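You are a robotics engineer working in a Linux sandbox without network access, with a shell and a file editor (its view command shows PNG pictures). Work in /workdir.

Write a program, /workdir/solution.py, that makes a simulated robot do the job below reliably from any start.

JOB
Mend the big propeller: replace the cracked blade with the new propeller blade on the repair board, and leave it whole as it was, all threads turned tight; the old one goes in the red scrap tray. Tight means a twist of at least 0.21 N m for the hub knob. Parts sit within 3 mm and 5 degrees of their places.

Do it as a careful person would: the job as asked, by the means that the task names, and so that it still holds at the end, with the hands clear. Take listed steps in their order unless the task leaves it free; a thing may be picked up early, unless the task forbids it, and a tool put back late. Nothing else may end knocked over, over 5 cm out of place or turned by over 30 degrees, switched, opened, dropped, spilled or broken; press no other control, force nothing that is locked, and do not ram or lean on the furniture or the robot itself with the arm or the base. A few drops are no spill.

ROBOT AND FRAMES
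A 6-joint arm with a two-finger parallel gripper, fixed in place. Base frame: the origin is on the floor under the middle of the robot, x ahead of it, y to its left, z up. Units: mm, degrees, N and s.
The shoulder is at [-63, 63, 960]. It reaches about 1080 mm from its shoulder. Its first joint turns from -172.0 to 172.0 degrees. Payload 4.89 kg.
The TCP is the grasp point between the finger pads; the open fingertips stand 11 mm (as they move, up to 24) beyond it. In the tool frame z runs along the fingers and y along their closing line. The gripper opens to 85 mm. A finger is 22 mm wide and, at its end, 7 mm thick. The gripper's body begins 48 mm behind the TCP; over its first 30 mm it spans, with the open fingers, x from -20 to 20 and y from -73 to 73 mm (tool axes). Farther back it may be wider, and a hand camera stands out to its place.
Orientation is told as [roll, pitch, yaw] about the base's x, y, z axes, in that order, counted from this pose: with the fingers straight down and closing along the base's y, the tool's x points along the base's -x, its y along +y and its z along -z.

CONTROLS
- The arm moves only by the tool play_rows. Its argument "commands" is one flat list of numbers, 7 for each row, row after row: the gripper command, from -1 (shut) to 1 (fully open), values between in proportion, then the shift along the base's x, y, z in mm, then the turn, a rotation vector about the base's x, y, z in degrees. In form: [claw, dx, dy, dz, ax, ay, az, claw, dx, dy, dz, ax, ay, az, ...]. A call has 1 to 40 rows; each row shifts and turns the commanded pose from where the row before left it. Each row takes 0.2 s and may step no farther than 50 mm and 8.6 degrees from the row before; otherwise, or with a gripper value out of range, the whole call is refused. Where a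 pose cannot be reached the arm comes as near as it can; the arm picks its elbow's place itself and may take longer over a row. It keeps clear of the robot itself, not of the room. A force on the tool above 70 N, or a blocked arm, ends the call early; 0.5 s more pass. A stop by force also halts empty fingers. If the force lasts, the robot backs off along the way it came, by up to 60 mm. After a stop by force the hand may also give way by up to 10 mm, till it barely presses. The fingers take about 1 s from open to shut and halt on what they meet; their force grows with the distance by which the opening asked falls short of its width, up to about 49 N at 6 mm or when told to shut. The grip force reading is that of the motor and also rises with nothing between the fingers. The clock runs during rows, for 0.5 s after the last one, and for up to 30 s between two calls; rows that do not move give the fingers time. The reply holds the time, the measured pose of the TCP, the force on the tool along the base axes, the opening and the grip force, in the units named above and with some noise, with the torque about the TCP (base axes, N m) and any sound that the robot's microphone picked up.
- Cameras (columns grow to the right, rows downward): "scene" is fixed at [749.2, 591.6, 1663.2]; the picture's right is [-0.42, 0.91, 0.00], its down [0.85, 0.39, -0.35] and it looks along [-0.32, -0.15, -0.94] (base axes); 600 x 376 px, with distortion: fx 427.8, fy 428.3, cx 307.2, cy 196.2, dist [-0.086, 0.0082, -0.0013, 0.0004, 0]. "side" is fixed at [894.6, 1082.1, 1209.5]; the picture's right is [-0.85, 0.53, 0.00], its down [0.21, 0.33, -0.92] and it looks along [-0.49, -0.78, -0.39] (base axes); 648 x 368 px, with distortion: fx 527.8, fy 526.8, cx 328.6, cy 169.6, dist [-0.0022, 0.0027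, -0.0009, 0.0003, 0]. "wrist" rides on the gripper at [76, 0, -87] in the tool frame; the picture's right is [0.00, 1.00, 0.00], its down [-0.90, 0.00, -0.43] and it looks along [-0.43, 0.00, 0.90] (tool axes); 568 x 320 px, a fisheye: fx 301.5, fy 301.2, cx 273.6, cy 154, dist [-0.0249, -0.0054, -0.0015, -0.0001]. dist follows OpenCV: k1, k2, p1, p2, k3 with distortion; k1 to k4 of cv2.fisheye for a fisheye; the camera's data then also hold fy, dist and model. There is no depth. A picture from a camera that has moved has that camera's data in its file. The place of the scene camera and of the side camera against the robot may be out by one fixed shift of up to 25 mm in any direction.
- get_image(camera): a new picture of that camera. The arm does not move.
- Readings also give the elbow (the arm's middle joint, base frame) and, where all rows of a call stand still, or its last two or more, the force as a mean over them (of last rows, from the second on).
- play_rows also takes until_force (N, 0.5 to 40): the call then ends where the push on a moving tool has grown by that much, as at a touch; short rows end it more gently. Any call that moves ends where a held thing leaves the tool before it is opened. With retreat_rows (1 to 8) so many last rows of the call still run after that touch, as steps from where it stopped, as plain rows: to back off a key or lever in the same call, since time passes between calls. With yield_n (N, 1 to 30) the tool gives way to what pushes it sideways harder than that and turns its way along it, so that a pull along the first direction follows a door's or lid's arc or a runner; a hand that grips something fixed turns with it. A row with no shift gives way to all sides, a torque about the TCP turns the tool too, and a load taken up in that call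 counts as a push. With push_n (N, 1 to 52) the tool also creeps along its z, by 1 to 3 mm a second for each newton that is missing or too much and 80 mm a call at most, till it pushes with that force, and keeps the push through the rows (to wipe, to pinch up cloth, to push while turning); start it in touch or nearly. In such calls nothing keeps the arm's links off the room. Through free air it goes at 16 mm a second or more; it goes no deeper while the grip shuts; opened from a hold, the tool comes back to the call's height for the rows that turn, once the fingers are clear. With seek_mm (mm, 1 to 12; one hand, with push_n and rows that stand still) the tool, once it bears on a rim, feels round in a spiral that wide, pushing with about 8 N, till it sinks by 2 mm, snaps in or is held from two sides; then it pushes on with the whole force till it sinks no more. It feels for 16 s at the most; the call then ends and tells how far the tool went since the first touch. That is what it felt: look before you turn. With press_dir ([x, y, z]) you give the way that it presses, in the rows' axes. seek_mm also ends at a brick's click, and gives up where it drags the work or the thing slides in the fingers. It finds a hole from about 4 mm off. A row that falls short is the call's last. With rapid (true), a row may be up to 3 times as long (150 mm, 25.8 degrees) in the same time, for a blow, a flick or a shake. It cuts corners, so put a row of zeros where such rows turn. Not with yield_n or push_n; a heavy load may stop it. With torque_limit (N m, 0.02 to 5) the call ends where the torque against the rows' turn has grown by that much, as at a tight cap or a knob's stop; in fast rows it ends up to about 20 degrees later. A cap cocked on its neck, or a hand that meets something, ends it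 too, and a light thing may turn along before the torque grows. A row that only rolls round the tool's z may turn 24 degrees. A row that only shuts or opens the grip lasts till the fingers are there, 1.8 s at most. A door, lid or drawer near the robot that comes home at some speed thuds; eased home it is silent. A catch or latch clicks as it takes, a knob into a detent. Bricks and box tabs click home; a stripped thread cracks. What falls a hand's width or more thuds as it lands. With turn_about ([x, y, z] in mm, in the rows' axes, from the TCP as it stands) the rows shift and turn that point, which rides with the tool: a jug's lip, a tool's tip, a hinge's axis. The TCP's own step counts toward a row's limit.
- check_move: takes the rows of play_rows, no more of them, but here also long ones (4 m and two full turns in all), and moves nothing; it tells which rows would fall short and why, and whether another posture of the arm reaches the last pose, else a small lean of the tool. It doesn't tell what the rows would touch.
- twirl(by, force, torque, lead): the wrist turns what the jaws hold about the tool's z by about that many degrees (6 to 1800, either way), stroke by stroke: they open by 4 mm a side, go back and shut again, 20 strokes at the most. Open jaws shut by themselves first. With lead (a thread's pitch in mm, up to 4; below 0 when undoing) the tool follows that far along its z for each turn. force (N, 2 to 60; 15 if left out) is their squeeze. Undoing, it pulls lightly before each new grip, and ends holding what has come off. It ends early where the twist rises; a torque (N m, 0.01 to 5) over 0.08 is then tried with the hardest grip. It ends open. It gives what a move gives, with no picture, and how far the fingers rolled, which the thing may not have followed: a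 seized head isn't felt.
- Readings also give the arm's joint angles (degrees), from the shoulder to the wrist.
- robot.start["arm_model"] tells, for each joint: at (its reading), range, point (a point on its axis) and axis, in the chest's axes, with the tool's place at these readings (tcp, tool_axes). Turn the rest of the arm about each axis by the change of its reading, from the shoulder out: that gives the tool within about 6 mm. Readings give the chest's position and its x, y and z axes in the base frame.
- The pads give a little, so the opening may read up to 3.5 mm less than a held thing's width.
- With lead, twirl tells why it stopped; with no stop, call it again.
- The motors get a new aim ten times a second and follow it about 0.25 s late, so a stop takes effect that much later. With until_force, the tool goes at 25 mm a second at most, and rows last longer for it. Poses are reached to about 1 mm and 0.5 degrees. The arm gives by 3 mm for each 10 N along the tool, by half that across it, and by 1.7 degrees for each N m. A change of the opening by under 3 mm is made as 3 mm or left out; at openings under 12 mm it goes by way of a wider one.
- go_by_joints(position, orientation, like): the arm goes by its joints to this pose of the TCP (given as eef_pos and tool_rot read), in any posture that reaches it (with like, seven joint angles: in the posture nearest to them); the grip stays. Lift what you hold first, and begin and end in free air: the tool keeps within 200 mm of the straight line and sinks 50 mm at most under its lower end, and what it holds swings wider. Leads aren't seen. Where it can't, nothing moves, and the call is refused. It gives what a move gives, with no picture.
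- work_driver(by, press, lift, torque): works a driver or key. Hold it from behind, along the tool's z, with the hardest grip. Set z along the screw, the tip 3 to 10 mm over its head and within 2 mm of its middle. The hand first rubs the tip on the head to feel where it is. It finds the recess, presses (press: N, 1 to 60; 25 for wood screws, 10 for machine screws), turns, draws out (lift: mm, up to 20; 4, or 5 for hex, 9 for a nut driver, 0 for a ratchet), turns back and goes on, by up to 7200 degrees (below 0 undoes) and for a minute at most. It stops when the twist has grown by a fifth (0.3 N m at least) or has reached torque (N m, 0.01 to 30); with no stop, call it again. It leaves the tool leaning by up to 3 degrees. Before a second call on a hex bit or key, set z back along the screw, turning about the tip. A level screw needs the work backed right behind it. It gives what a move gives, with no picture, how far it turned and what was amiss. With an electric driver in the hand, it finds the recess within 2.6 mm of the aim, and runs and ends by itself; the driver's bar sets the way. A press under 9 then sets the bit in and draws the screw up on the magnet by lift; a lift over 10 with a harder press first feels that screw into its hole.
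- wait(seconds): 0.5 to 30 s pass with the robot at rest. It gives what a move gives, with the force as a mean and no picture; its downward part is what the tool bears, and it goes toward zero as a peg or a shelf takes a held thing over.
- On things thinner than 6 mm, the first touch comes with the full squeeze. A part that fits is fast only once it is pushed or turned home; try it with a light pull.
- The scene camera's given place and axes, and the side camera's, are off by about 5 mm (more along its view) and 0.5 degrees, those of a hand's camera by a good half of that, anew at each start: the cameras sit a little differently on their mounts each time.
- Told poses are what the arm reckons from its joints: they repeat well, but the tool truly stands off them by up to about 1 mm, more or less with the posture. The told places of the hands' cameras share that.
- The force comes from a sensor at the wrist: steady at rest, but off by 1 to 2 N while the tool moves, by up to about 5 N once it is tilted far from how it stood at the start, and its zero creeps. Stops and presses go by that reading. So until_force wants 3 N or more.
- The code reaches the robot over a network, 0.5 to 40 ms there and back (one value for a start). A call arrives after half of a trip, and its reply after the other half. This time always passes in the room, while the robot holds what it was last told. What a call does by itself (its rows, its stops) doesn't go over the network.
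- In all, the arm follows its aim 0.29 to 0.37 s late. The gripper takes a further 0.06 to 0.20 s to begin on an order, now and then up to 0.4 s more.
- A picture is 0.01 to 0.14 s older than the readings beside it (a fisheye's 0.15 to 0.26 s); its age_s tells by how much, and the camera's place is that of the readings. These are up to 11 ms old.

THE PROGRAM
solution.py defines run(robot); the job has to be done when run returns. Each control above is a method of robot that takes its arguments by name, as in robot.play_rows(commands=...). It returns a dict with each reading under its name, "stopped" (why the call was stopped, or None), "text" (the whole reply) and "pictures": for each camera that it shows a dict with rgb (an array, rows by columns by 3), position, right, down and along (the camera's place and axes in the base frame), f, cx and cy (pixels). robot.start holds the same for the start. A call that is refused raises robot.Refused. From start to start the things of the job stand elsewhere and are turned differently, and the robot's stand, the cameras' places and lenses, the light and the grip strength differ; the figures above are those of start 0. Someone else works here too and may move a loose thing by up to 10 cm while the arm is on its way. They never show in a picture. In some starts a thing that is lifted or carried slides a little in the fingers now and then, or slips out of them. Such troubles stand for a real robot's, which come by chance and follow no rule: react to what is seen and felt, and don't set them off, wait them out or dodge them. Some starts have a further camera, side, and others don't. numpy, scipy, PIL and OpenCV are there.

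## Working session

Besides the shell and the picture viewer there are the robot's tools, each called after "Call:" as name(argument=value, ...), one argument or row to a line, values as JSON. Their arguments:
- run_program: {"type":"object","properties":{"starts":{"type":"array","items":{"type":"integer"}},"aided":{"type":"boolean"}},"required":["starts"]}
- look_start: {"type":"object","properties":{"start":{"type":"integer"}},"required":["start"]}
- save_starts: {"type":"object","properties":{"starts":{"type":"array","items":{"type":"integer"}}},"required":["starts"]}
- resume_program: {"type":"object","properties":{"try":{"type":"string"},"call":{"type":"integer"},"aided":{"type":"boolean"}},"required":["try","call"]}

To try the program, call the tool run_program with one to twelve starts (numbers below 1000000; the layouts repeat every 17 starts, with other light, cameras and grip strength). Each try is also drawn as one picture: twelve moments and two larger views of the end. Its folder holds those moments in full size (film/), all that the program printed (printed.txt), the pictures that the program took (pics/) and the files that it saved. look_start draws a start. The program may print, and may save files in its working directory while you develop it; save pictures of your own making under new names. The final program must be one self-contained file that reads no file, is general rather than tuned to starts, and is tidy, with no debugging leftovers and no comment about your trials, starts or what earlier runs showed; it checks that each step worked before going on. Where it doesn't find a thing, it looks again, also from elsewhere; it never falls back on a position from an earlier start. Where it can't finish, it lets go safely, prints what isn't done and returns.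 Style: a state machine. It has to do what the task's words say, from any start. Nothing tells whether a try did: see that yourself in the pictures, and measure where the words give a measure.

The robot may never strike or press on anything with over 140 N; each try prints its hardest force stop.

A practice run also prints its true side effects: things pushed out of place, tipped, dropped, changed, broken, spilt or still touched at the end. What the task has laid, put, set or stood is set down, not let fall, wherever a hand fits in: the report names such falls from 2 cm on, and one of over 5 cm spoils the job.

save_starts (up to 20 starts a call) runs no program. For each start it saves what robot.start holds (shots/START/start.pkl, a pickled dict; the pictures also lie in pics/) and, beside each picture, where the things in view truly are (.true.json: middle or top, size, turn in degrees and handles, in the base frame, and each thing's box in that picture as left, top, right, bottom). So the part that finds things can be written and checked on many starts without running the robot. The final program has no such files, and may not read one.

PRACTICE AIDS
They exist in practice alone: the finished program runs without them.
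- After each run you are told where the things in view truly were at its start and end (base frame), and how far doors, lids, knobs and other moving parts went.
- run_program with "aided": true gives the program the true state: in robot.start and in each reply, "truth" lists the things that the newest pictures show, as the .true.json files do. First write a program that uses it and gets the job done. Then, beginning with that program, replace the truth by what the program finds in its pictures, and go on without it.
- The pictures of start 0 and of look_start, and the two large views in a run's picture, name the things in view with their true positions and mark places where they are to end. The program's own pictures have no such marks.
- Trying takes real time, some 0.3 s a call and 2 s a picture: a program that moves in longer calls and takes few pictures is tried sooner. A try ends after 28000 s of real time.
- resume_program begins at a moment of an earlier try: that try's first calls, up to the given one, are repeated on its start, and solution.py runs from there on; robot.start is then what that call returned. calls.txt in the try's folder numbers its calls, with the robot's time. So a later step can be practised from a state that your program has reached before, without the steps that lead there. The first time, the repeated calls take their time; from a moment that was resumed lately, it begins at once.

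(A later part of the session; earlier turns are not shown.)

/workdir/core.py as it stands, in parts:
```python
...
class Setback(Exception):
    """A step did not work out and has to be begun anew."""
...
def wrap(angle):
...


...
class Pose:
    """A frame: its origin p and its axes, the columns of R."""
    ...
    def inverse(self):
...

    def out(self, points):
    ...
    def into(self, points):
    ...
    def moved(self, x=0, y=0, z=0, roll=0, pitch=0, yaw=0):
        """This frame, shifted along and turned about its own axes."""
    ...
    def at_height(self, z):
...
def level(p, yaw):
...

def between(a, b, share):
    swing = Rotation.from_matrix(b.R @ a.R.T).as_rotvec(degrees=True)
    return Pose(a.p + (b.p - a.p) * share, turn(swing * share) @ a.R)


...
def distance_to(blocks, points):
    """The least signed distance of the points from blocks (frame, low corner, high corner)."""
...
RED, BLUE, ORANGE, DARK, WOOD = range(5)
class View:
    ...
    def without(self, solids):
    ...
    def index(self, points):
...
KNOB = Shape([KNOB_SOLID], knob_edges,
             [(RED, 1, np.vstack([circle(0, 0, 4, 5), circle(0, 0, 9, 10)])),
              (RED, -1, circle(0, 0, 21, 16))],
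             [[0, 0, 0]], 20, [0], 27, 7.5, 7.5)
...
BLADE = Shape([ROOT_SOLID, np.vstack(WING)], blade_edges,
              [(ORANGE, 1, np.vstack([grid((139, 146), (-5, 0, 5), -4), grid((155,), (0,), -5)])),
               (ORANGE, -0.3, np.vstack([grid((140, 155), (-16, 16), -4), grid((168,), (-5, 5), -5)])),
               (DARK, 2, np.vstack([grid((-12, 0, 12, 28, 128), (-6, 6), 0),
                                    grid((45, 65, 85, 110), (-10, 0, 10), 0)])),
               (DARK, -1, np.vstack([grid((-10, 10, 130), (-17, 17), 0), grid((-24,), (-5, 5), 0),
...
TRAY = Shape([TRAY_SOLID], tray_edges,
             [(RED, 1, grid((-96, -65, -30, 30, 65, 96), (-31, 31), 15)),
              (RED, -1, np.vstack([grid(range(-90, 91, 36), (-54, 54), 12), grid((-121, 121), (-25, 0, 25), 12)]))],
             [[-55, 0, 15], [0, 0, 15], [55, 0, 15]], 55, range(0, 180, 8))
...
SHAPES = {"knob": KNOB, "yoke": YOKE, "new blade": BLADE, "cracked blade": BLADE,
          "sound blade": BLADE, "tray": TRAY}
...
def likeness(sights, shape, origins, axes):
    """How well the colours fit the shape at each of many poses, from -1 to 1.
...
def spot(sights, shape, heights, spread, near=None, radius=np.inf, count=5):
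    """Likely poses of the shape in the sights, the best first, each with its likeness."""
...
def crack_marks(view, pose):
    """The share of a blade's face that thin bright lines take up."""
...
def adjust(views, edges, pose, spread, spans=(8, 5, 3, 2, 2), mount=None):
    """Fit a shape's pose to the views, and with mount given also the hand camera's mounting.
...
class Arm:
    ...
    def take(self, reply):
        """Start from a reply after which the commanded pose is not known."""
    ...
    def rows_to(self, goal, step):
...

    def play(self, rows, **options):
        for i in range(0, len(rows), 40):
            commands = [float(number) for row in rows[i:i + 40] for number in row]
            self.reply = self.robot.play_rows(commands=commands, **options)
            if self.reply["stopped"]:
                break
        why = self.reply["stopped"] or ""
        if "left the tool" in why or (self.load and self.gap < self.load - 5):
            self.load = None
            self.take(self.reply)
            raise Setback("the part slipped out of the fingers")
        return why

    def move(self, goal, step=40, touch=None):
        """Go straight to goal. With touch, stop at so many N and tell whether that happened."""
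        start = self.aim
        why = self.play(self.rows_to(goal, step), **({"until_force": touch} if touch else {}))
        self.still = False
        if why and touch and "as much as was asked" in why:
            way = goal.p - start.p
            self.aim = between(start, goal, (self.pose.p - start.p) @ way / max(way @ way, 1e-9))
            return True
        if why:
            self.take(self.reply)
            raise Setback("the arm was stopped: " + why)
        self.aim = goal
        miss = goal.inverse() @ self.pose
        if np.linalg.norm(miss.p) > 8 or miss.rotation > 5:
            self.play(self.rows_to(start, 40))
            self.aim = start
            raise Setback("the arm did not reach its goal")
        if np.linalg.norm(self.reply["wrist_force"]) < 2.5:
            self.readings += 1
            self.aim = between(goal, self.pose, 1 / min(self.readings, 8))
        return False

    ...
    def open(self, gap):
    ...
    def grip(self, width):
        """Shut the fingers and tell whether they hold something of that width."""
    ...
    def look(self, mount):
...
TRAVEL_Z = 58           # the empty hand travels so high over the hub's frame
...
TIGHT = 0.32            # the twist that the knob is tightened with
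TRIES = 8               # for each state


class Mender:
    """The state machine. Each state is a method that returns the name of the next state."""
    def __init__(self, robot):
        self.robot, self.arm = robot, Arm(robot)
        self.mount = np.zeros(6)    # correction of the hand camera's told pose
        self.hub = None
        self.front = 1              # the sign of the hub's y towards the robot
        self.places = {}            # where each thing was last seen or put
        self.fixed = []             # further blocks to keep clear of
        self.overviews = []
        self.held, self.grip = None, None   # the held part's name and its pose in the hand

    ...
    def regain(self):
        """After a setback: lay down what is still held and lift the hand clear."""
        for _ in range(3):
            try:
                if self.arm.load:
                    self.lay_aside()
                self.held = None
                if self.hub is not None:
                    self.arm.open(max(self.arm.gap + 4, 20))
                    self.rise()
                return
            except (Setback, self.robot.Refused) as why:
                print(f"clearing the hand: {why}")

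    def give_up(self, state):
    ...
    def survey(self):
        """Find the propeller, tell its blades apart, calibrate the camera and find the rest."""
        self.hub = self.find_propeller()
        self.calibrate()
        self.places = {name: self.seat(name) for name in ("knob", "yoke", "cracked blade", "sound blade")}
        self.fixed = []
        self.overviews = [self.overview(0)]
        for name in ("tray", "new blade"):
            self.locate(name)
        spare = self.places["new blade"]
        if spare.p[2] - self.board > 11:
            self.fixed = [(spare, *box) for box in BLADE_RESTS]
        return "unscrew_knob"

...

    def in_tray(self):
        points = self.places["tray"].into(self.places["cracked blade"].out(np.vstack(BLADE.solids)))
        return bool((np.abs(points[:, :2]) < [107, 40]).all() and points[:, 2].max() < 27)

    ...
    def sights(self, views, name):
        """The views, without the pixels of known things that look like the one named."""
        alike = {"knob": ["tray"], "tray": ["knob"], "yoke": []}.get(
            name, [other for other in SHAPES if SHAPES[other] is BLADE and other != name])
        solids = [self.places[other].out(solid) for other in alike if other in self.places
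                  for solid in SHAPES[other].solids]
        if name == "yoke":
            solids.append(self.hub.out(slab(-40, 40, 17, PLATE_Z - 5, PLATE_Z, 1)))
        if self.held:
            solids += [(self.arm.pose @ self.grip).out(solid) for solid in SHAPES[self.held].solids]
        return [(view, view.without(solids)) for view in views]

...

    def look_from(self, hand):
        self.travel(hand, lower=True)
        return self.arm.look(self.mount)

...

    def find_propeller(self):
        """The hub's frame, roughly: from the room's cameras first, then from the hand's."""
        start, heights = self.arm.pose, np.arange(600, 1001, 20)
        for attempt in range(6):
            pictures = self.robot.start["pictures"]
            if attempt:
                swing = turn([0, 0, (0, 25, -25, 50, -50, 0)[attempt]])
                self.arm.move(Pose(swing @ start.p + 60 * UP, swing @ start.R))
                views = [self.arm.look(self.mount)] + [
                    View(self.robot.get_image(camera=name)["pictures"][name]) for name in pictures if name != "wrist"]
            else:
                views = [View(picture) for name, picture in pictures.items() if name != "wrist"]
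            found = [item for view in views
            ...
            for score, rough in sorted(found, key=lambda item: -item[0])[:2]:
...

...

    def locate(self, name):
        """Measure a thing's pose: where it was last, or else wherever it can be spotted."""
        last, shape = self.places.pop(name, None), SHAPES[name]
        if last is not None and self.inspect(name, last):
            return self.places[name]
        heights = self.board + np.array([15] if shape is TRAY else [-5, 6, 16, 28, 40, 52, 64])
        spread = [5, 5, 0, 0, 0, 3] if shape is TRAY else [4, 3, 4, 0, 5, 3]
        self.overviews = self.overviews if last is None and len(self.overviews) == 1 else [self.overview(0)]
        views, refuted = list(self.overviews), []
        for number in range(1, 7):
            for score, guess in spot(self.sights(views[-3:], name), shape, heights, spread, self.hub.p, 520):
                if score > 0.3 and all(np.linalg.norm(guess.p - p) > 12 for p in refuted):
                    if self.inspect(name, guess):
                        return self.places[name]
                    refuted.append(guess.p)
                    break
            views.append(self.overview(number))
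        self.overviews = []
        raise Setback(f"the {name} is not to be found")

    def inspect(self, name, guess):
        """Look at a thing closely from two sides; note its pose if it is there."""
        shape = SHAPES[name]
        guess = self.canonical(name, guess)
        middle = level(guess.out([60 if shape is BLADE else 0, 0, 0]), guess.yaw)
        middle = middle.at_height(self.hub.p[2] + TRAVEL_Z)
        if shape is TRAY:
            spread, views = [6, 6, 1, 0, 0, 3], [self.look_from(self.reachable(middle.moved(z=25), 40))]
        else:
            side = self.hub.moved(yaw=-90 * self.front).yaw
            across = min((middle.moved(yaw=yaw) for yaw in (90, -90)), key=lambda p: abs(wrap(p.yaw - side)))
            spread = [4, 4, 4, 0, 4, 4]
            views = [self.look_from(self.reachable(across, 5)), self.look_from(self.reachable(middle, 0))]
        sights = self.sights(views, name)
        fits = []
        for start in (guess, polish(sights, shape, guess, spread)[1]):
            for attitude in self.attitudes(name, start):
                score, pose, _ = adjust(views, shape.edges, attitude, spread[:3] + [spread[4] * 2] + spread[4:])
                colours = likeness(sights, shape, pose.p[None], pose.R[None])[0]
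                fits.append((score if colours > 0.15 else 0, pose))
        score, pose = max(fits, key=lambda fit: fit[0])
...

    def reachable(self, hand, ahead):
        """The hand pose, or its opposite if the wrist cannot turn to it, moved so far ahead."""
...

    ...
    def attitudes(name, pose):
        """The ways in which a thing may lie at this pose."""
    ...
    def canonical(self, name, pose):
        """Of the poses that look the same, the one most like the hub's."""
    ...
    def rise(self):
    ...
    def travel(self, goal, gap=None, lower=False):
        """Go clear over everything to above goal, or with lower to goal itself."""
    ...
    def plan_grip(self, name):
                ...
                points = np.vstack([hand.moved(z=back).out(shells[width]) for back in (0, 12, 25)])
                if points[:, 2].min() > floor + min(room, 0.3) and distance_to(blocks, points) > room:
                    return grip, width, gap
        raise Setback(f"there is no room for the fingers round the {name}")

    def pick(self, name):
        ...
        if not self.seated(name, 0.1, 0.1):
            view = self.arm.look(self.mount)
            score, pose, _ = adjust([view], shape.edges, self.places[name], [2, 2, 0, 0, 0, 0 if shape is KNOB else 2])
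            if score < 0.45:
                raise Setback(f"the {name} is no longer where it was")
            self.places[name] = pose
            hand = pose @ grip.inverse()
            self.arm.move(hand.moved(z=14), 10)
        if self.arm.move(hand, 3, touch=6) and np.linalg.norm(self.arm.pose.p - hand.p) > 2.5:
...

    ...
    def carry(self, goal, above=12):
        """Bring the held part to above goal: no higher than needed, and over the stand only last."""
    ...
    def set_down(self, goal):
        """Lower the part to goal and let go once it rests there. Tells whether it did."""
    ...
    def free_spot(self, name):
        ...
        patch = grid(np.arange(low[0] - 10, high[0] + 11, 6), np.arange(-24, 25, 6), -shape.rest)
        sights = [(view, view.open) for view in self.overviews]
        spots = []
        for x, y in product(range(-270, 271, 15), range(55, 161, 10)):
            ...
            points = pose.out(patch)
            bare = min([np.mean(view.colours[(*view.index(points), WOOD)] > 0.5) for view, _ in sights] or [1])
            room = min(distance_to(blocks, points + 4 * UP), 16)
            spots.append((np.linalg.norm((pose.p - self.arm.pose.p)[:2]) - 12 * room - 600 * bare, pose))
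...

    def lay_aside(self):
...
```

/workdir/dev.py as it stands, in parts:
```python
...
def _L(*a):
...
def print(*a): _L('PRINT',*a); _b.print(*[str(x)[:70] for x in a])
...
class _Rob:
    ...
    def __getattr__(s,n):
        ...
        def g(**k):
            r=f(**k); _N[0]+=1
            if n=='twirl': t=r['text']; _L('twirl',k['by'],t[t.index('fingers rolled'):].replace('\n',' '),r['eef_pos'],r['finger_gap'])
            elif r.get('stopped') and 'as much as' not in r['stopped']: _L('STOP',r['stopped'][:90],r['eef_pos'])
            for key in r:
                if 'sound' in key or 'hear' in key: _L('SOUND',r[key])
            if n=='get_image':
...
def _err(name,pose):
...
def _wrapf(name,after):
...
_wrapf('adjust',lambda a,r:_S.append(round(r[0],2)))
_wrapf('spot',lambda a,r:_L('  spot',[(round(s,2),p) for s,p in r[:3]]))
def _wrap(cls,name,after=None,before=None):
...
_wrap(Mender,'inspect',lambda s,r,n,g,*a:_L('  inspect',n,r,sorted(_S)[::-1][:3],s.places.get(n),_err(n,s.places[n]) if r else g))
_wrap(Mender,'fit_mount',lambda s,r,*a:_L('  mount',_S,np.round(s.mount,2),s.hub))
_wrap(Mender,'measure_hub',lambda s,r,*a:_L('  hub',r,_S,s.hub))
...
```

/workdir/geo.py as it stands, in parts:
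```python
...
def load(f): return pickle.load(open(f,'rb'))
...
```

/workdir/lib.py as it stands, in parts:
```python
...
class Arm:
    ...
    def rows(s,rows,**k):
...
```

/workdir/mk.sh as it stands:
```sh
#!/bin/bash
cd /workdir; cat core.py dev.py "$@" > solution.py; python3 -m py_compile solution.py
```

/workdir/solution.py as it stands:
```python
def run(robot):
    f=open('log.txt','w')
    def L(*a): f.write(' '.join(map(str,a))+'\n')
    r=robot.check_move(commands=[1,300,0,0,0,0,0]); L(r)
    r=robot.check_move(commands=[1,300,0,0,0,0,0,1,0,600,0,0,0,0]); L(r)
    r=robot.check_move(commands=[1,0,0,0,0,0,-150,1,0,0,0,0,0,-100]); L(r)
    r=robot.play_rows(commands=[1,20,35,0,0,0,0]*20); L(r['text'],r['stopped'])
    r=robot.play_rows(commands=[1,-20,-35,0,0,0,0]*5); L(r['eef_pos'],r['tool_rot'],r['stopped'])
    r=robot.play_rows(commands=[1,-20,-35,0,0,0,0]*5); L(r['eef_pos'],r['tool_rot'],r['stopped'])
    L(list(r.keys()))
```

Call:
run_program(
  starts=[0],
  aided=true,
)

```text
start 0: the program ran to its end; ended at 6 s after 6 calls; force stops 0; side effects: none; picture: runs/012_start0/film.png
truly, at the start (base frame, mm): propeller blade middle [564.0, 674.0, 812.0], turned 135.0 degrees; propeller blade middle [426.0, 642.0, 778.0], turned -45.0 degrees; hub yoke middle [633.0, 605.0, 820.0], turned -45.0 degrees; hub knob middle [633.0, 605.0, 832.0], turned -45.0 degrees; cracked blade middle [702.0, 536.0, 812.0], turned -45.0 degrees; scrap top [675.0, 392.0, 766.0], turned -45.0 degrees
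truly, at the end (base frame, mm): propeller blade middle [564.0, 674.0, 812.0], turned 135.0 degrees; propeller blade middle [426.0, 642.0, 778.0], turned -45.0 degrees; hub yoke middle [633.0, 605.0, 820.0], turned -45.0 degrees; hub knob middle [633.0, 605.0, 832.0], turned -45.0 degrees; cracked blade middle [702.0, 536.0, 812.0], turned -45.0 degrees; scrap top [675.0, 392.0, 766.0], turned -45.0 degrees
truly, parts that move: aisle side heavy motor turns from 0 (shut) to 360 (open) degrees: 0 at the start, 0 to 0 on the way, 0 at the end; outer whip aerial turns from 0 (shut) to 75 (open) degrees: -0 at the start, -0 to -0 on the way, -0 at the end; inner whip aerial turns from 0 (shut) to 75 (open) degrees: -0 at the start, -0 to -0 on the way, -0 at the end; aisle side small motor turns from 0 (shut) to 360 (open) degrees: 0 at the start, 0 to 0 on the way, 0 at the end
```

```bash
cd /workdir && cat runs/012_start0/log.txt | cut -c1-900
```

```text
{'stopped': None, 'text': 'every row is in reach', 'every row is in reach': '', 'truth': [{'name': 'propeller blade', 'centre': [564.0, 674.0, 812.0], 'size': [177.0, 33.0, 12.0], 'yaw': 135.0, 'tilt': 0, 'foot_top_z': [806.0, 819.0]}, {'name': 'propeller blade', 'centre': [426.0, 642.0, 778.0], 'size': [177.0, 33.0, 12.0], 'yaw': -45.0, 'tilt': 0, 'foot_top_z': [772.0, 785.0]}, {'name': 'hub yoke', 'centre': [633.0, 605.0, 820.0], 'size': [82.0, 18.0, 9.0], 'yaw': -45.0, 'tilt': 0, 'foot_top_z': [816.0, 825.0]}, {'name': 'hub knob', 'centre': [633.0, 605.0, 832.0], 'size': [28.0, 27.0, 15.0], 'yaw': -45.0, 'tilt': 0, 'foot_top_z': [825.0, 840.0]}, {'name': 'cracked blade', 'centre': [702.0, 536.0, 812.0], 'size': [177.0, 33.0, 12.0], 'yaw': -45.0, 'tilt': 0, 'foot_top_z': [806.0, 819.0]}, {'name': 'scrap', 'top':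 [675.0, 392.0, 766.0], 'size': [209.0, 74.0], 'yaw': -45.0}], 'pictures': 
{'stopped': None, 'text': 'would fall short: row 2 (row 2: joint 3 at its end (1 is at the shoulder); short by 364.0 mm and 0.0 degrees; no clear posture reaches the last pose from here)', 'would fall short': 'row 2 (row 2: joint 3 at its end (1 is at the shoulder); short by 364.0 mm and 0.0 degrees; no clear posture reaches the last pose from here)', 'truth': [{'name': 'propeller blade', 'centre': [564.0, 674.0, 812.0], 'size': [177.0, 33.0, 12.0], 'yaw': 135.0, 'tilt': 0, 'foot_top_z': [806.0, 819.0]}, {'name': 'propeller blade', 'centre': [426.0, 642.0, 778.0], 'size': [177.0, 33.0, 12.0], 'yaw': -45.0, 'tilt': 0, 'foot_top_z': [772.0, 785.0]}, {'name': 'hub yoke', 'centre': [633.0, 605.0, 820.0], 'size': [82.0, 18.0, 9.0], 'yaw': -45.0, 'tilt': 0, 'foot_top_z': [816.0, 825.0]}, {'name': 'hub knob', 'centre': [633.0, 605.0, 832.0], 'size': [28.0, 27.0, 15.0], 'yaw': -45.0, 'tilt': 0, 
{'stopped': None, 'text': 'would fall short: row 1, 2 (row 1: joint 6 at its end (1 is at the shoulder); short by 1.0 mm and 37.0 degrees; another posture of the arm reaches the last pose)', 'would fall short': 'row 1, 2 (row 1: joint 6 at its end (1 is at the shoulder); short by 1.0 mm and 37.0 degrees; another posture of the arm reaches the last pose)', 'truth': [{'name': 'propeller blade', 'centre': [564.0, 674.0, 812.0], 'size': [177.0, 33.0, 12.0], 'yaw': 135.0, 'tilt': 0, 'foot_top_z': [806.0, 819.0]}, {'name': 'propeller blade', 'centre': [426.0, 642.0, 778.0], 'size': [177.0, 33.0, 12.0], 'yaw': -45.0, 'tilt': 0, 'foot_top_z': [772.0, 785.0]}, {'name': 'hub yoke', 'centre': [633.0, 605.0, 820.0], 'size': [82.0, 18.0, 9.0], 'yaw': -45.0, 'tilt': 0, 'foot_top_z': [816.0, 825.0]}, {'name': 'hub knob', 'centre':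 [633.0, 605.0, 832.0], 'size': [28.0, 27.0, 15.0], 'yaw': -45.0, 'tilt':
t: 2.7
eef_pos: [348.9, 826.2, 1006.6]
tool_rot: [0.2, -0.1, 0.0]
wrist_force: [0.3, 0.0, 0.6]
moment: [0.0, 0.02, 0.0]
finger_gap: 85.1
grip_force: 0.0
joint angles: [61.9, 68.0, 0.0, 2.8, 71.0, 90.0, 62.0]
elbow: [238.9, 351.0, 1118.8]
out of reach, approached as far as the arm can: row 9 (row 9: joint 3 at its end (1 is at the shoulder); short by 25.0 mm and 0.0 degrees)
joints allow a turn about the tool's z of: [110.0, -230.0]
chest position: [0.1, 0.1, 959.8]
chest axes: [[1.0, 0.0, 0.0], [0.0, 1.0, 0.0], [0.0, 0.0, 1.0]] None
[248.7, 651.1, 1006.8] [0.3, -0.2, 0.0] None
[148.6, 475.7, 1006.0] [0.3, -0.2, 0.0] None
['stopped', 'text', 't', 'eef_pos', 'tool_rot', 'wrist_force', 'moment', 'finger_gap', 'grip_force', 'joint angles', 'elbow', "joints allow a turn about the tool's z of", 'chest position', 'chest axes', 'truth', 'pictures']
```

```bash
cd /workdir && python3 -c "
import pickle,json,glob,numpy as np
for s in range(17):
    d=pickle.load(open(f'shots/{s}/start.pkl','rb'))
    t=json.load(open(sorted(glob.glob(f'shots/{s}/pics/*scene*.true.json'))[0]))
    t=t['things'] if isinstance(t,dict) else t
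    k=[x for x in t if x['name']=='hub knob'][0]['centre']
    print(s,d['eef_pos'],d['chest position'],d['joint angles'],k,round(np.hypot(*k[:2])),list(d['pictures']))
print(d['arm_model'])
"; grep -c . runs/011_start5/calls.txt
```

```text
0 [181.1, 533.2, 1007.2] [0.1, 0.1, 959.8] [63.0, 8.2, 0.0, 101.4, 109.6, 90.0, 63.0] [633.0, 605.0, 832.0] 876 ['scene', 'wrist', 'side']
1 [188.9, 470.9, 1041.2] [0.2, -0.1, 960.2] [58.8, -1.3, 0.0, 106.4, 105.2, 90.0, 58.8] [739.0, 499.0, 832.0] 892 ['scene', 'wrist', 'side']
2 [536.9, 160.2, 1026.2] [0.2, -0.1, 959.9] [3.0, 1.4, 0.0, 105.9, 107.3, 89.8, 3.0] [703.0, 534.0, 832.0] 883 ['scene', 'wrist', 'side']
3 [117.5, 510.0, 1040.0] [-0.1, 0.1, 959.8] [68.4, 2.3, 0.0, 102.8, 105.1, 90.0, 68.4] [774.0, 534.0, 832.0] 940 ['scene', 'wrist', 'side']
4 [400.9, 441.8, 1018.8] [-0.0, 0.0, 959.9] [38.4, 9.2, 0.0, 98.4, 107.6, 90.0, 38.5] [704.0, 463.0, 832.0] 843 ['scene', 'wrist', 'side']
5 [342.7, 300.4, 1057.8] [0.1, 0.0, 960.0] [27.8, -12.9, 0.0, 113.9, 101.0, 90.0, 27.8] [704.0, 605.0, 832.0] 928 ['scene', 'wrist', 'side']
6 [611.6, 32.9, 1046.9] [0.0, -0.0, 959.9] [-10.7, 7.4, 0.0, 96.2, 103.6, 90.0, -10.7] [668.0, 499.0, 832.0] 834 ['scene', 'wrist', 'side']
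7 [532.7, 31.6, 1090.3] [0.1, 0.0, 959.9] [-12.6, -4.7, 0.0, 102.2, 97.6, 90.0, -12.7] [633.0, 605.0, 832.0] 876 ['scene', 'wrist', 'side']
8 [523.9, 373.5, 1079.2] [-0.0, -0.0, 960.2] [25.8, 12.5, 0.0, 85.4, 98.0, 90.0, 25.8] [739.0, 499.0, 832.0] 892 ['scene', 'wrist', 'side']
9 [247.4, 531.0, 1056.0] [0.1, -0.2, 960.0] [56.8, 8.7, 0.0, 93.4, 101.9, 90.0, 56.8] [704.0, 534.0, 832.0] 884 ['scene', 'wrist', 'side']
10 [558.6, -52.5, 1090.9] [0.1, -0.0, 959.9] [-21.5, -0.8, 0.0, 98.5, 97.8, 90.0, -21.7] [774.0, 534.0, 832.0] 940 ['scene', 'wrist', 'side']
11 [378.5, 340.9, 1029.9] [0.1, -0.0, 960.0] [30.2, -3.8, 0.0, 110.4, 106.5, 89.9, 30.2] [704.0, 463.0, 832.0] 843 ['scene', 'wrist', 'side']
12 [183.9, 558.0, 1094.0] [-0.0, 0.1, 959.9] [63.9, 8.9, 0.0, 87.5, 96.4, 90.0, 63.9] [704.0, 605.0, 832.0] 928 ['scene', 'wrist', 'side']
13 [172.2, 547.6, 1072.4] [-0.2, -0.0, 960.0] [64.6, 7.6, 0.0, 92.2, 99.8, 90.0, 64.6] [668.0, 499.0, 832.0] 834 ['scene', 'wrist', 'side']
14 [228.0, 542.3, 1086.5] [0.1, -0.1, 960.0] [59.1, 8.6, 0.0, 89.0, 97.5, 89.9, 59.0] [704.0, 605.0, 832.0] 928 ['scene', 'wrist', 'side']
15 [179.2, 603.2, 1082.9] [0.1, -0.1, 959.9] [66.2, 15.1, 0.0, 81.5, 96.5, 90.0, 66.2] [668.0, 499.0, 832.0] 834 ['scene', 'wrist', 'side']
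16 [291.0, 511.1, 1018.1] [0.0, 0.0, 959.8] [51.9, 9.6, 0.0, 98.1, 107.7, 90.0, 51.8] [668.0, 499.0, 832.0] 834 ['scene', 'wrist', 'side']
{'at': [51.86, 9.6, 0.0, 98.06, 107.68, 90.04, 51.82], 'range': [[-170.0, 170.0], [-95.0, 112.0], [0.0, 0.0], [2.0, 164.0], [-66.0, 273.0], [-170.0, 170.0], [-175.0, 175.0]], 'point': [[60.0, 0.0, 0.0], [-48.5, 85.2, 0.0], [-48.5, 85.2, 0.0], [98.3, 60.1, 419.0], [329.0, 353.8, 300.1], [229.1, 432.3, 300.1], [290.9, 510.9, 200.2]], 'axis': [[0.0, 0.0, 1.0], [-0.7865, 0.6176, 0.0], [0.0, 0.0, 0.0], [-0.7865, 0.6176, 0.0], [0.7865, -0.6176, 0.0], [-0.6176, -0.7865, -0.0004], [0.0007, -0.0001, -1.0]], 'slides': [False, False, False, False, False, False, False], 'tcp': [291.0, 510.9, 58.1], 'tool_axes': [[-1.0, -0.0006, -0.0007], [-0.0006, 1.0, -0.0001], [0.0007, -0.0001, -1.0]]}
175
```

```bash
cd /workdir
python3 - <<'EOF'
s=open('core.py').read()
def rep(a,b,n=1):
    global s
    assert s.count(a)==n,(s.count(a),a)
    s=s.replace(a,b)
rep('''    def play(self, rows, **options):
        for i in range(0, len(rows), 40):
            commands = [float(number) for row in rows[i:i + 40] for number in row]
            self.reply = self.robot.play_rows(commands=commands, **options)
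            if self.reply["stopped"]:
                break
        why = self.reply["stopped"] or ""
''','''    def reaches(self, goal):
        """Whether the arm can go to goal, with a little to spare."""
        beyond = Pose(goal.p + 4 * outwards(goal), goal.R)
        commands = [float(number) for row in self.rows_to(beyond, 50)[:40] for number in row]
        return "would fall short" not in self.robot.check_move(commands=commands)

    def play(self, rows, **options):
        for i in range(0, len(rows), 40):
            commands = [float(number) for row in rows[i:i + 40] for number in row]
            self.reply = self.robot.play_rows(commands=commands, **options)
            if self.reply["stopped"]:
                break
        why = self.reply["stopped"] or ""
''')
rep('''        if why:
            self.take(self.reply)
            raise Setback("the arm was stopped: " + why)
        self.aim = goal
        miss = goal.inverse() @ self.pose
        if np.linalg.norm(miss.p) > 8 or miss.rotation > 5:
            self.play(self.rows_to(start, 40))
            self.aim = start
            raise Setback("the arm did not reach its goal")
''','''        miss = goal.inverse() @ self.pose
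        if why or np.linalg.norm(miss.p) > 8 or miss.rotation > 5:
            self.take(self.reply)
            raise Setback("the arm did not get to its goal " + why)
        self.aim = goal
''')
rep('''def between(a, b, share):''','''def outwards(pose):
    """The level direction from the robot to the pose."""
    return pose.p * [1, 1, 0] / np.linalg.norm(pose.p[:2])


def between(a, b, share):''')
rep('''        self.overviews = []
        self.held, self.grip''','''        self.survey_view = None     # the board from above, for finding bare places
        self.held, self.grip''')
rep('''                if self.arm.load:
                    self.lay_aside()
                self.held = None
''','''                if self.arm.load:
                    self.lay_aside()
                if self.held:
                    self.places[self.held], self.held = self.arm.pose @ self.grip, None
''')
rep('''        self.overviews = [self.overview(0)]
        for name in ("tray", "new blade"):
            self.locate(name)
''','''        self.survey_view = self.overview(0)
        for name in ("tray", "new blade"):
            self.search(name, self.survey_view) or self.locate(name)
''')
rep('''        for _ in range(3):
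            tray = self.places["tray"]
            ways = [level(tray.p, tray.yaw + yaw).moved(-72.5, 0, 4 + BLADE.rest) for yaw in (0, 180)]
            goal = min(ways, key=lambda way: abs(wrap(way.yaw - self.hub.yaw)))
            self.carry(goal)
            self.locate("tray")
            if np.linalg.norm(self.places["tray"].p - tray.p) < 5 and abs(wrap(self.places["tray"].yaw - tray.yaw)) < 3:
                self.carry(goal)
                if self.set_down(goal):
                    return "scrap_blade"
        raise Setback("the blade did not go into the tray")
''','''        for _ in range(3):
            goal = self.place_in_tray()
            self.carry(goal)
            if not self.still_there("tray"):
                self.locate("tray")
            elif self.set_down(goal):
                return "scrap_blade"
        raise Setback("the blade did not go into the tray")
''')
rep('''    def in_tray(self):''','''    def place_in_tray(self):
        tray = self.places["tray"]
        return level(tray.p, tray.yaw).moved(-72.5, 0, 4 + BLADE.rest)

    def in_tray(self):''')
rep('''        if self.held:
            solids += [(self.arm.pose @ self.grip).out(solid) for solid in SHAPES[self.held].solids]
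        return [(view''','''        return [(view''')
a=s.index('    def look_from(self, hand):'); b=s.index('    def find_propeller(self):')
s=s[:a]+'''    def look(self):
        """A picture from the hand, in which a held part does not count."""
        view = self.arm.look(self.mount)
        if self.held:
            view.open = view.without([(view.hand @ self.grip).out(solid) for solid in SHAPES[self.held].solids])
        return view

    def look_from(self, hand):
        """A picture from this pose of the hand, or from as near to it as the arm reaches."""
        self.rise()
        for shortfall in (0, 12, 25, 45, 70, 100, 150):
            nearer = Pose(hand.p - shortfall * outwards(hand), hand.R)
            if self.arm.reaches(nearer):
                self.travel(nearer)
                break
        return self.look()

    def facing_board(self, x, y, z):
        """A hand pose over the hub's frame (y towards the robot) with the camera on the robot's side."""
        return self.hub.moved(x, y * self.front, z, yaw=-90 * self.front)

    def overview(self, number):
        x, y, z, lengthwise = LOOKOUTS[number]
        if not self.held and self.arm.gap < 80:
            self.rise()
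            self.arm.open(85)
        if lengthwise:
            return self.look_from(self.reachable(self.hub.moved(x, y * self.front, z), 0))
        return self.look_from(self.facing_board(x, y, z))

'''+s[b:]
rep('''TRIES = 8               # for each state
''','''TRIES = 8               # for each state
LOOKOUTS = [(0, 130, 200, False), (-150, 130, 130, False), (150, 130, 130, False),
            (-40, -20, 100, True), (140, -20, 100, True), (-220, -20, 100, True), (0, 260, 200, False)]
''')
a=s.index('    def locate(self, name):'); b=s.index('    def reachable(self, hand, ahead):')
s=s[:a]+'''    def locate(self, name):
        """Measure a thing's pose: where it was last, or else wherever it can be spotted."""
        last = self.places.pop(name, None)
        if last is not None and self.inspect(name, last):
            return self.places[name]
        for number in range(len(LOOKOUTS)):
            if self.search(name, self.overview(number)):
                return self.places[name]
        raise Setback(f"the {name} is not to be found")

    def candidates(self, name, views, near, radius):
        shape = SHAPES[name]
        heights = self.board + np.array([15] if shape is TRAY else [-5, 6, 16, 28, 40, 52, 64])
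        spread = [5, 5, 0, 0, 0, 3] if shape is TRAY else [4, 3, 4, 0, 5, 3]
        found = spot(self.sights(views, name), shape, heights, spread, near, radius)
        return [pose for score, pose in found if score > 0.25]

    def search(self, name, view):
        """Inspect what looks like the thing in an overview; tell whether it was found."""
        guesses = self.candidates(name, [view], self.hub.out([0, 70 * self.front, 0]), 400)
        guesses = [guess for guess in guesses if self.hub.into(guess.p)[1] * self.front > -120]
        return any(self.inspect(name, guess) for guess in guesses[:2])

    def inspect(self, name, guess):
        """Look at a thing closely from two sides; note its pose if it is there."""
        shape = SHAPES[name]
        guess = self.canonical(name, guess)
        middle = level(guess.out([60 if shape is BLADE else 0, 0, 0]), guess.yaw)
        middle = middle.at_height(self.hub.p[2] + TRAVEL_Z)
        if shape is TRAY:
            spread, views = [6, 6, 1, 0, 0, 3], [self.look_from(self.reachable(middle.moved(z=25), 0))]
        else:
            side = self.hub.moved(yaw=-90 * self.front).yaw
            across = min((middle.moved(yaw=yaw) for yaw in (90, -90)), key=lambda p: abs(wrap(p.yaw - side)))
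            spread = [4, 4, 4, 8, 4, 4]
            views = [self.look_from(self.reachable(across, 5)), self.look_from(self.reachable(middle, 0))]
        sights, fits = self.sights(views, name), []
        for start in [guess] + self.candidates(name, views, middle.p, 160 if shape is BLADE else 70)[:3]:
            for attitude in self.attitudes(name, start):
                score, pose, _ = adjust(views, shape.edges, attitude, spread)
                colours = likeness(sights, shape, pose.p[None], pose.R[None])[0]
                fits.append((score if colours > 0.15 else 0, pose))
        score, pose = max(fits, key=lambda fit: fit[0])
        if score < 0.55 or (name == "new blade" and crack_marks(views[0], pose) > 0.03):
            return False
        self.places[name] = self.canonical(name, pose)
        return True

    def still_there(self, name):
        """From where the hand is: tell whether a thing lies where it was seen, and follow a small shift."""
        shape = SHAPES[name]
        score, pose, _ = adjust([self.look()], shape.edges, self.places[name], [2, 2, 0, 0, 0, 2 * (shape is not KNOB)])
        if score > 0.45:
            self.places[name] = pose
        return score > 0.45

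'''+s[b:]
rep('''            view = self.arm.look(self.mount)
            score, pose, _ = adjust([view], shape.edges, self.places[name], [2, 2, 0, 0, 0, 0 if shape is KNOB else 2])
            if score < 0.45:
                raise Setback(f"the {name} is no longer where it was")
            self.places[name] = pose
            hand = pose @ grip.inverse()
''','''            if not self.still_there(name):
                raise Setback(f"the {name} is no longer where it was")
            hand = self.places[name] @ grip.inverse()
''')
rep('''                if points[:, 2].min() > floor + min(room, 0.3) and distance_to(blocks, points) > room:
                    return grip, width, gap
''','''                if points[:, 2].min() > floor + min(room, 0.3) and distance_to(blocks, points) > room:
                    if self.arm.reaches(hand.moved(z=25).at_height(self.hub.p[2] + TRAVEL_Z)):
                        return grip, width, gap
''')
rep('''        sights = [(view, view.open) for view in self.overviews]
        spots = []''','''        view, spots = self.survey_view, []''')
rep('''            bare = min([np.mean(view.colours[(*view.index(points), WOOD)] > 0.5) for view, _ in sights] or [1])
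''','''            bare = np.mean(view.colours[(*view.index(points), WOOD)] > 0.5)
''')
open('core.py','w').write(s)
d=open('dev.py').read()
d=d.replace("            r=f(**k); _N[0]+=1\n","            r=f(**k); _N[0]+=1\n            if n=='check_move':\n                if 'would fall short' in r: _L('    short',r['text'][18:100])\n                return r\n")
d=d.replace("_wrap(Mender,'fit_mount'","_wrap(Mender,'still_there',lambda s,r,n:_L('  there',n,r,_S,s.places[n],_err(n,s.places[n])))\n_wrapf('crack_marks',lambda a,r:_L('  marks %.3f'%r))\n_wrap(Mender,'fit_mount'")
d=d.replace("_wrapf('spot',lambda a,r:_L('  spot',[(round(s,2),p) for s,p in r[:3]]))","_wrapf('spot',lambda a,r:len(a[0])==1 and _L('  spot',[(round(s,2),p) for s,p in r[:2]]))")
open('dev.py','w').write(d)
EOF
./mk.sh
```

```text
(no output)
```

Call:
run_program(
  starts=[3,5,6],
  aided=true,
)

```text
start 3: the program ran to its end; ended at 698 s after 311 calls; force stops 0; side effects: none; picture: runs/013_start3/film.png
truly, at the start (base frame, mm): propeller blade middle [705.0, 603.0, 812.0], turned 135.0 degrees; propeller blade middle [567.0, 571.0, 778.0], turned -45.0 degrees; hub yoke middle [774.0, 534.0, 820.0], turned -45.0 degrees; hub knob middle [774.0, 534.0, 832.0], turned -45.0 degrees; cracked blade middle [843.0, 465.0, 812.0], turned -45.0 degrees; scrap top [817.0, 322.0, 766.0], turned -45.0 degrees
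truly, at the end (base frame, mm): propeller blade middle [706.0, 603.0, 812.0], turned 134.0 degrees; propeller blade middle [842.0, 464.0, 812.0], turned -45.0 degrees; hub yoke middle [775.0, 533.0, 820.0], turned -45.0 degrees; hub knob middle [774.0, 534.0, 832.0], turned -149.0 degrees; cracked blade middle [818.0, 321.0, 772.0], turned -45.0 degrees; scrap top [817.0, 322.0, 766.0], turned -45.0 degrees; propeller stand middle [774.0, 534.0, 797.0], turned -45.0 degrees; repair board middle [732.0, 491.0, 767.0], turned -45.0 degrees; lock nut middle [857.0, 708.0, 877.0], turned -45.0 degrees; aisle side propeller middle [842.0, 715.0, 870.0], turned -45.0 degrees; aisle side small motor middle [857.0, 708.0, 857.0], turned to 0.0 degrees (shut 0.0, open 360.0); red scrap tray middle [817.0, 322.0, 775.0], turned -45.0 degrees; lock nut middle [1054.0, 655.0, 877.0], turned -45.0 degrees; outer propeller middle [1054.0, 639.0, 870.0], turned -45.0 degrees; phone power button middle [846.0, 828.0, 853.0], slid to -0.0 (shut 0.0, open 1.0); outer small motor middle [1054.0, 655.0, 857.0], turned to -0.0 degrees (shut 0.0, open 360.0)
truly, parts that move: aisle side small motor turns from 0 (shut) to 360 (open) degrees: 0 at the start, 0 to 0 on the way, 0 at the end; outer small motor turns from 0 (shut) to 360 (open) degrees: -0 at the start, -0 to -0 on the way, -0 at the end; battery strap turns from 0 (shut) to 150 (open) degrees: -0 at the start, -0 to -0 on the way, -0 at the end; inner whip aerial turns from 0 (shut) to 75 (open) degrees: -0 at the start, -0 to -0 on the way, -0 at the end; phone power button slides from 0 (shut) to 1 (open) mm: -0 at the start, -0 to -0 on the way, -0 at the end; aisle side heavy motor turns from 0 (shut) to 360 (open)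 degrees: 0 at the start, 0 to 0 on the way, 0 at the end; receiver record button slides from 0 (shut) to 1 (open) mm: -0 at the start, -0 to -0 on the way, -0 at the end
The propeller is mended.

start 5: the program ran to its end; ended at 694 s after 309 calls; force stops 0; side effects: none; picture: runs/013_start5/film.png
truly, at the start (base frame, mm): propeller blade middle [635.0, 674.0, 812.0], turned 135.0 degrees; propeller blade middle [497.0, 642.0, 778.0], turned -45.0 degrees; hub yoke middle [704.0, 605.0, 820.0], turned -45.0 degrees; hub knob middle [704.0, 605.0, 832.0], turned -45.0 degrees; cracked blade middle [773.0, 536.0, 812.0], turned -45.0 degrees; scrap top [746.0, 392.0, 766.0], turned -45.0 degrees
truly, at the end (base frame, mm): propeller blade middle [635.0, 674.0, 812.0], turned 135.0 degrees; propeller blade middle [772.0, 535.0, 812.0], turned -46.0 degrees; hub yoke middle [704.0, 605.0, 820.0], turned -45.0 degrees; hub knob middle [704.0, 604.0, 832.0], turned -147.0 degrees; cracked blade middle [747.0, 390.0, 772.0], turned -45.0 degrees; scrap top [746.0, 392.0, 766.0], turned -45.0 degrees; propeller stand middle [704.0, 604.0, 797.0], turned -45.0 degrees; repair board middle [661.0, 562.0, 767.0], turned -45.0 degrees; lock nut middle [787.0, 778.0, 877.0], turned -45.0 degrees; aisle side propeller middle [771.0, 785.0, 870.0], turned -45.0 degrees; aisle side small motor middle [787.0, 778.0, 857.0], turned to 0.0 degrees (shut 0.0, open 360.0); red scrap tray middle [746.0, 392.0, 775.0], turned -45.0 degrees; lock nut middle [984.0, 726.0, 877.0], turned -45.0 degrees; outer propeller middle [983.0, 710.0, 870.0], turned -45.0 degrees; phone power button middle [775.0, 899.0, 853.0], slid to -0.0 (shut 0.0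, open 1.0); outer small motor middle [984.0, 726.0, 857.0], turned to -0.0 degrees (shut 0.0, open 360.0)
truly, parts that move: aisle side small motor turns from 0 (shut) to 360 (open) degrees: 0 at the start, 0 to 0 on the way, 0 at the end; outer small motor turns from 0 (shut) to 360 (open) degrees: -0 at the start, -0 to -0 on the way, -0 at the end; battery strap turns from 0 (shut) to 150 (open) degrees: -0 at the start, -0 to -0 on the way, -0 at the end; phone stand turns from 0 (shut) to 44 (open) degrees: 44 at the start, 44 to 44 on the way, 44 at the end; receiver search button slides from 0 (shut) to 1 (open) mm: -0 at the start, -0 to -0 on the way, -0 at the end; receiver band button slides from 0 (shut) to 1 (open) mm: -0 at the start, -0 to -0 on the way, -0 at the end; phone power button slides from 0 (shut) to 1 (open) mm: -0 at the start, -0 to -0 on the way, -0 at the end; aisle side heavy motor turns from 0 (shut) to 360 (open) degrees: 0 at the start, 0 to 0 on the way, 0 at the end
The propeller is mended.

start 6: the program ran to its end; ended at 702 s after 305 calls; force stops 0; side effects: none; picture: runs/013_start6/film.png
truly, at the start (base frame, mm): propeller blade middle [599.0, 568.0, 812.0], turned 135.0 degrees; propeller blade middle [461.0, 536.0, 778.0], turned -45.0 degrees; hub yoke middle [668.0, 499.0, 820.0], turned -45.0 degrees; hub knob middle [668.0, 499.0, 832.0], turned -45.0 degrees; cracked blade middle [737.0, 430.0, 812.0], turned -45.0 degrees; scrap top [711.0, 287.0, 766.0], turned -45.0 degrees; red scrap tray middle [711.0, 287.0, 775.0], turned -45.0 degrees
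truly, at the end (base frame, mm): propeller blade middle [599.0, 568.0, 812.0], turned 135.0 degrees; propeller blade middle [737.0, 429.0, 812.0], turned -46.0 degrees; hub yoke middle [668.0, 498.0, 820.0], turned -45.0 degrees; hub knob middle [668.0, 499.0, 832.0], turned -148.0 degrees; cracked blade middle [711.0, 285.0, 772.0], turned -45.0 degrees; scrap top [710.0, 287.0, 766.0], turned -45.0 degrees; propeller stand middle [668.0, 499.0, 797.0], turned -45.0 degrees; repair board middle [626.0, 456.0, 767.0], turned -45.0 degrees; lock nut middle [751.0, 673.0, 877.0], turned -45.0 degrees; aisle side propeller middle [735.0, 680.0, 870.0], turned -45.0 degrees; aisle side small motor middle [751.0, 673.0, 857.0], turned to 0.0 degrees (shut 0.0, open 360.0); red scrap tray middle [710.0, 287.0, 775.0], turned -45.0 degrees; lock nut middle [948.0, 620.0, 877.0], turned -45.0 degrees; outer propeller middle [948.0, 604.0, 870.0], turned -45.0 degrees; phone power button middle [740.0, 793.0, 853.0], slid to -0.0 (shut 0.0, open 1.0); outer small motor middle [948.0, 620.0, 857.0], turned to -0.0 degrees (shut 0.0, open 360.0)
truly, parts that move: aisle side small motor turns from 0 (shut) to 360 (open) degrees: 0 at the start, 0 to 0 on the way, 0 at the end; outer small motor turns from 0 (shut) to 360 (open) degrees: -0 at the start, -0 to -0 on the way, -0 at the end; phone power button slides from 0 (shut) to 1 (open) mm: -0 at the start, -0 to -0 on the way, -0 at the end; aisle side heavy motor turns from 0 (shut) to 360 (open) degrees: 0 at the start, 0 to 0 on the way, 0 at the end; receiver record button slides from 0 (shut) to 1 (open) mm: -0 at the start, -0 to -0 on the way, -0 at the end
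The propeller is mended.
```

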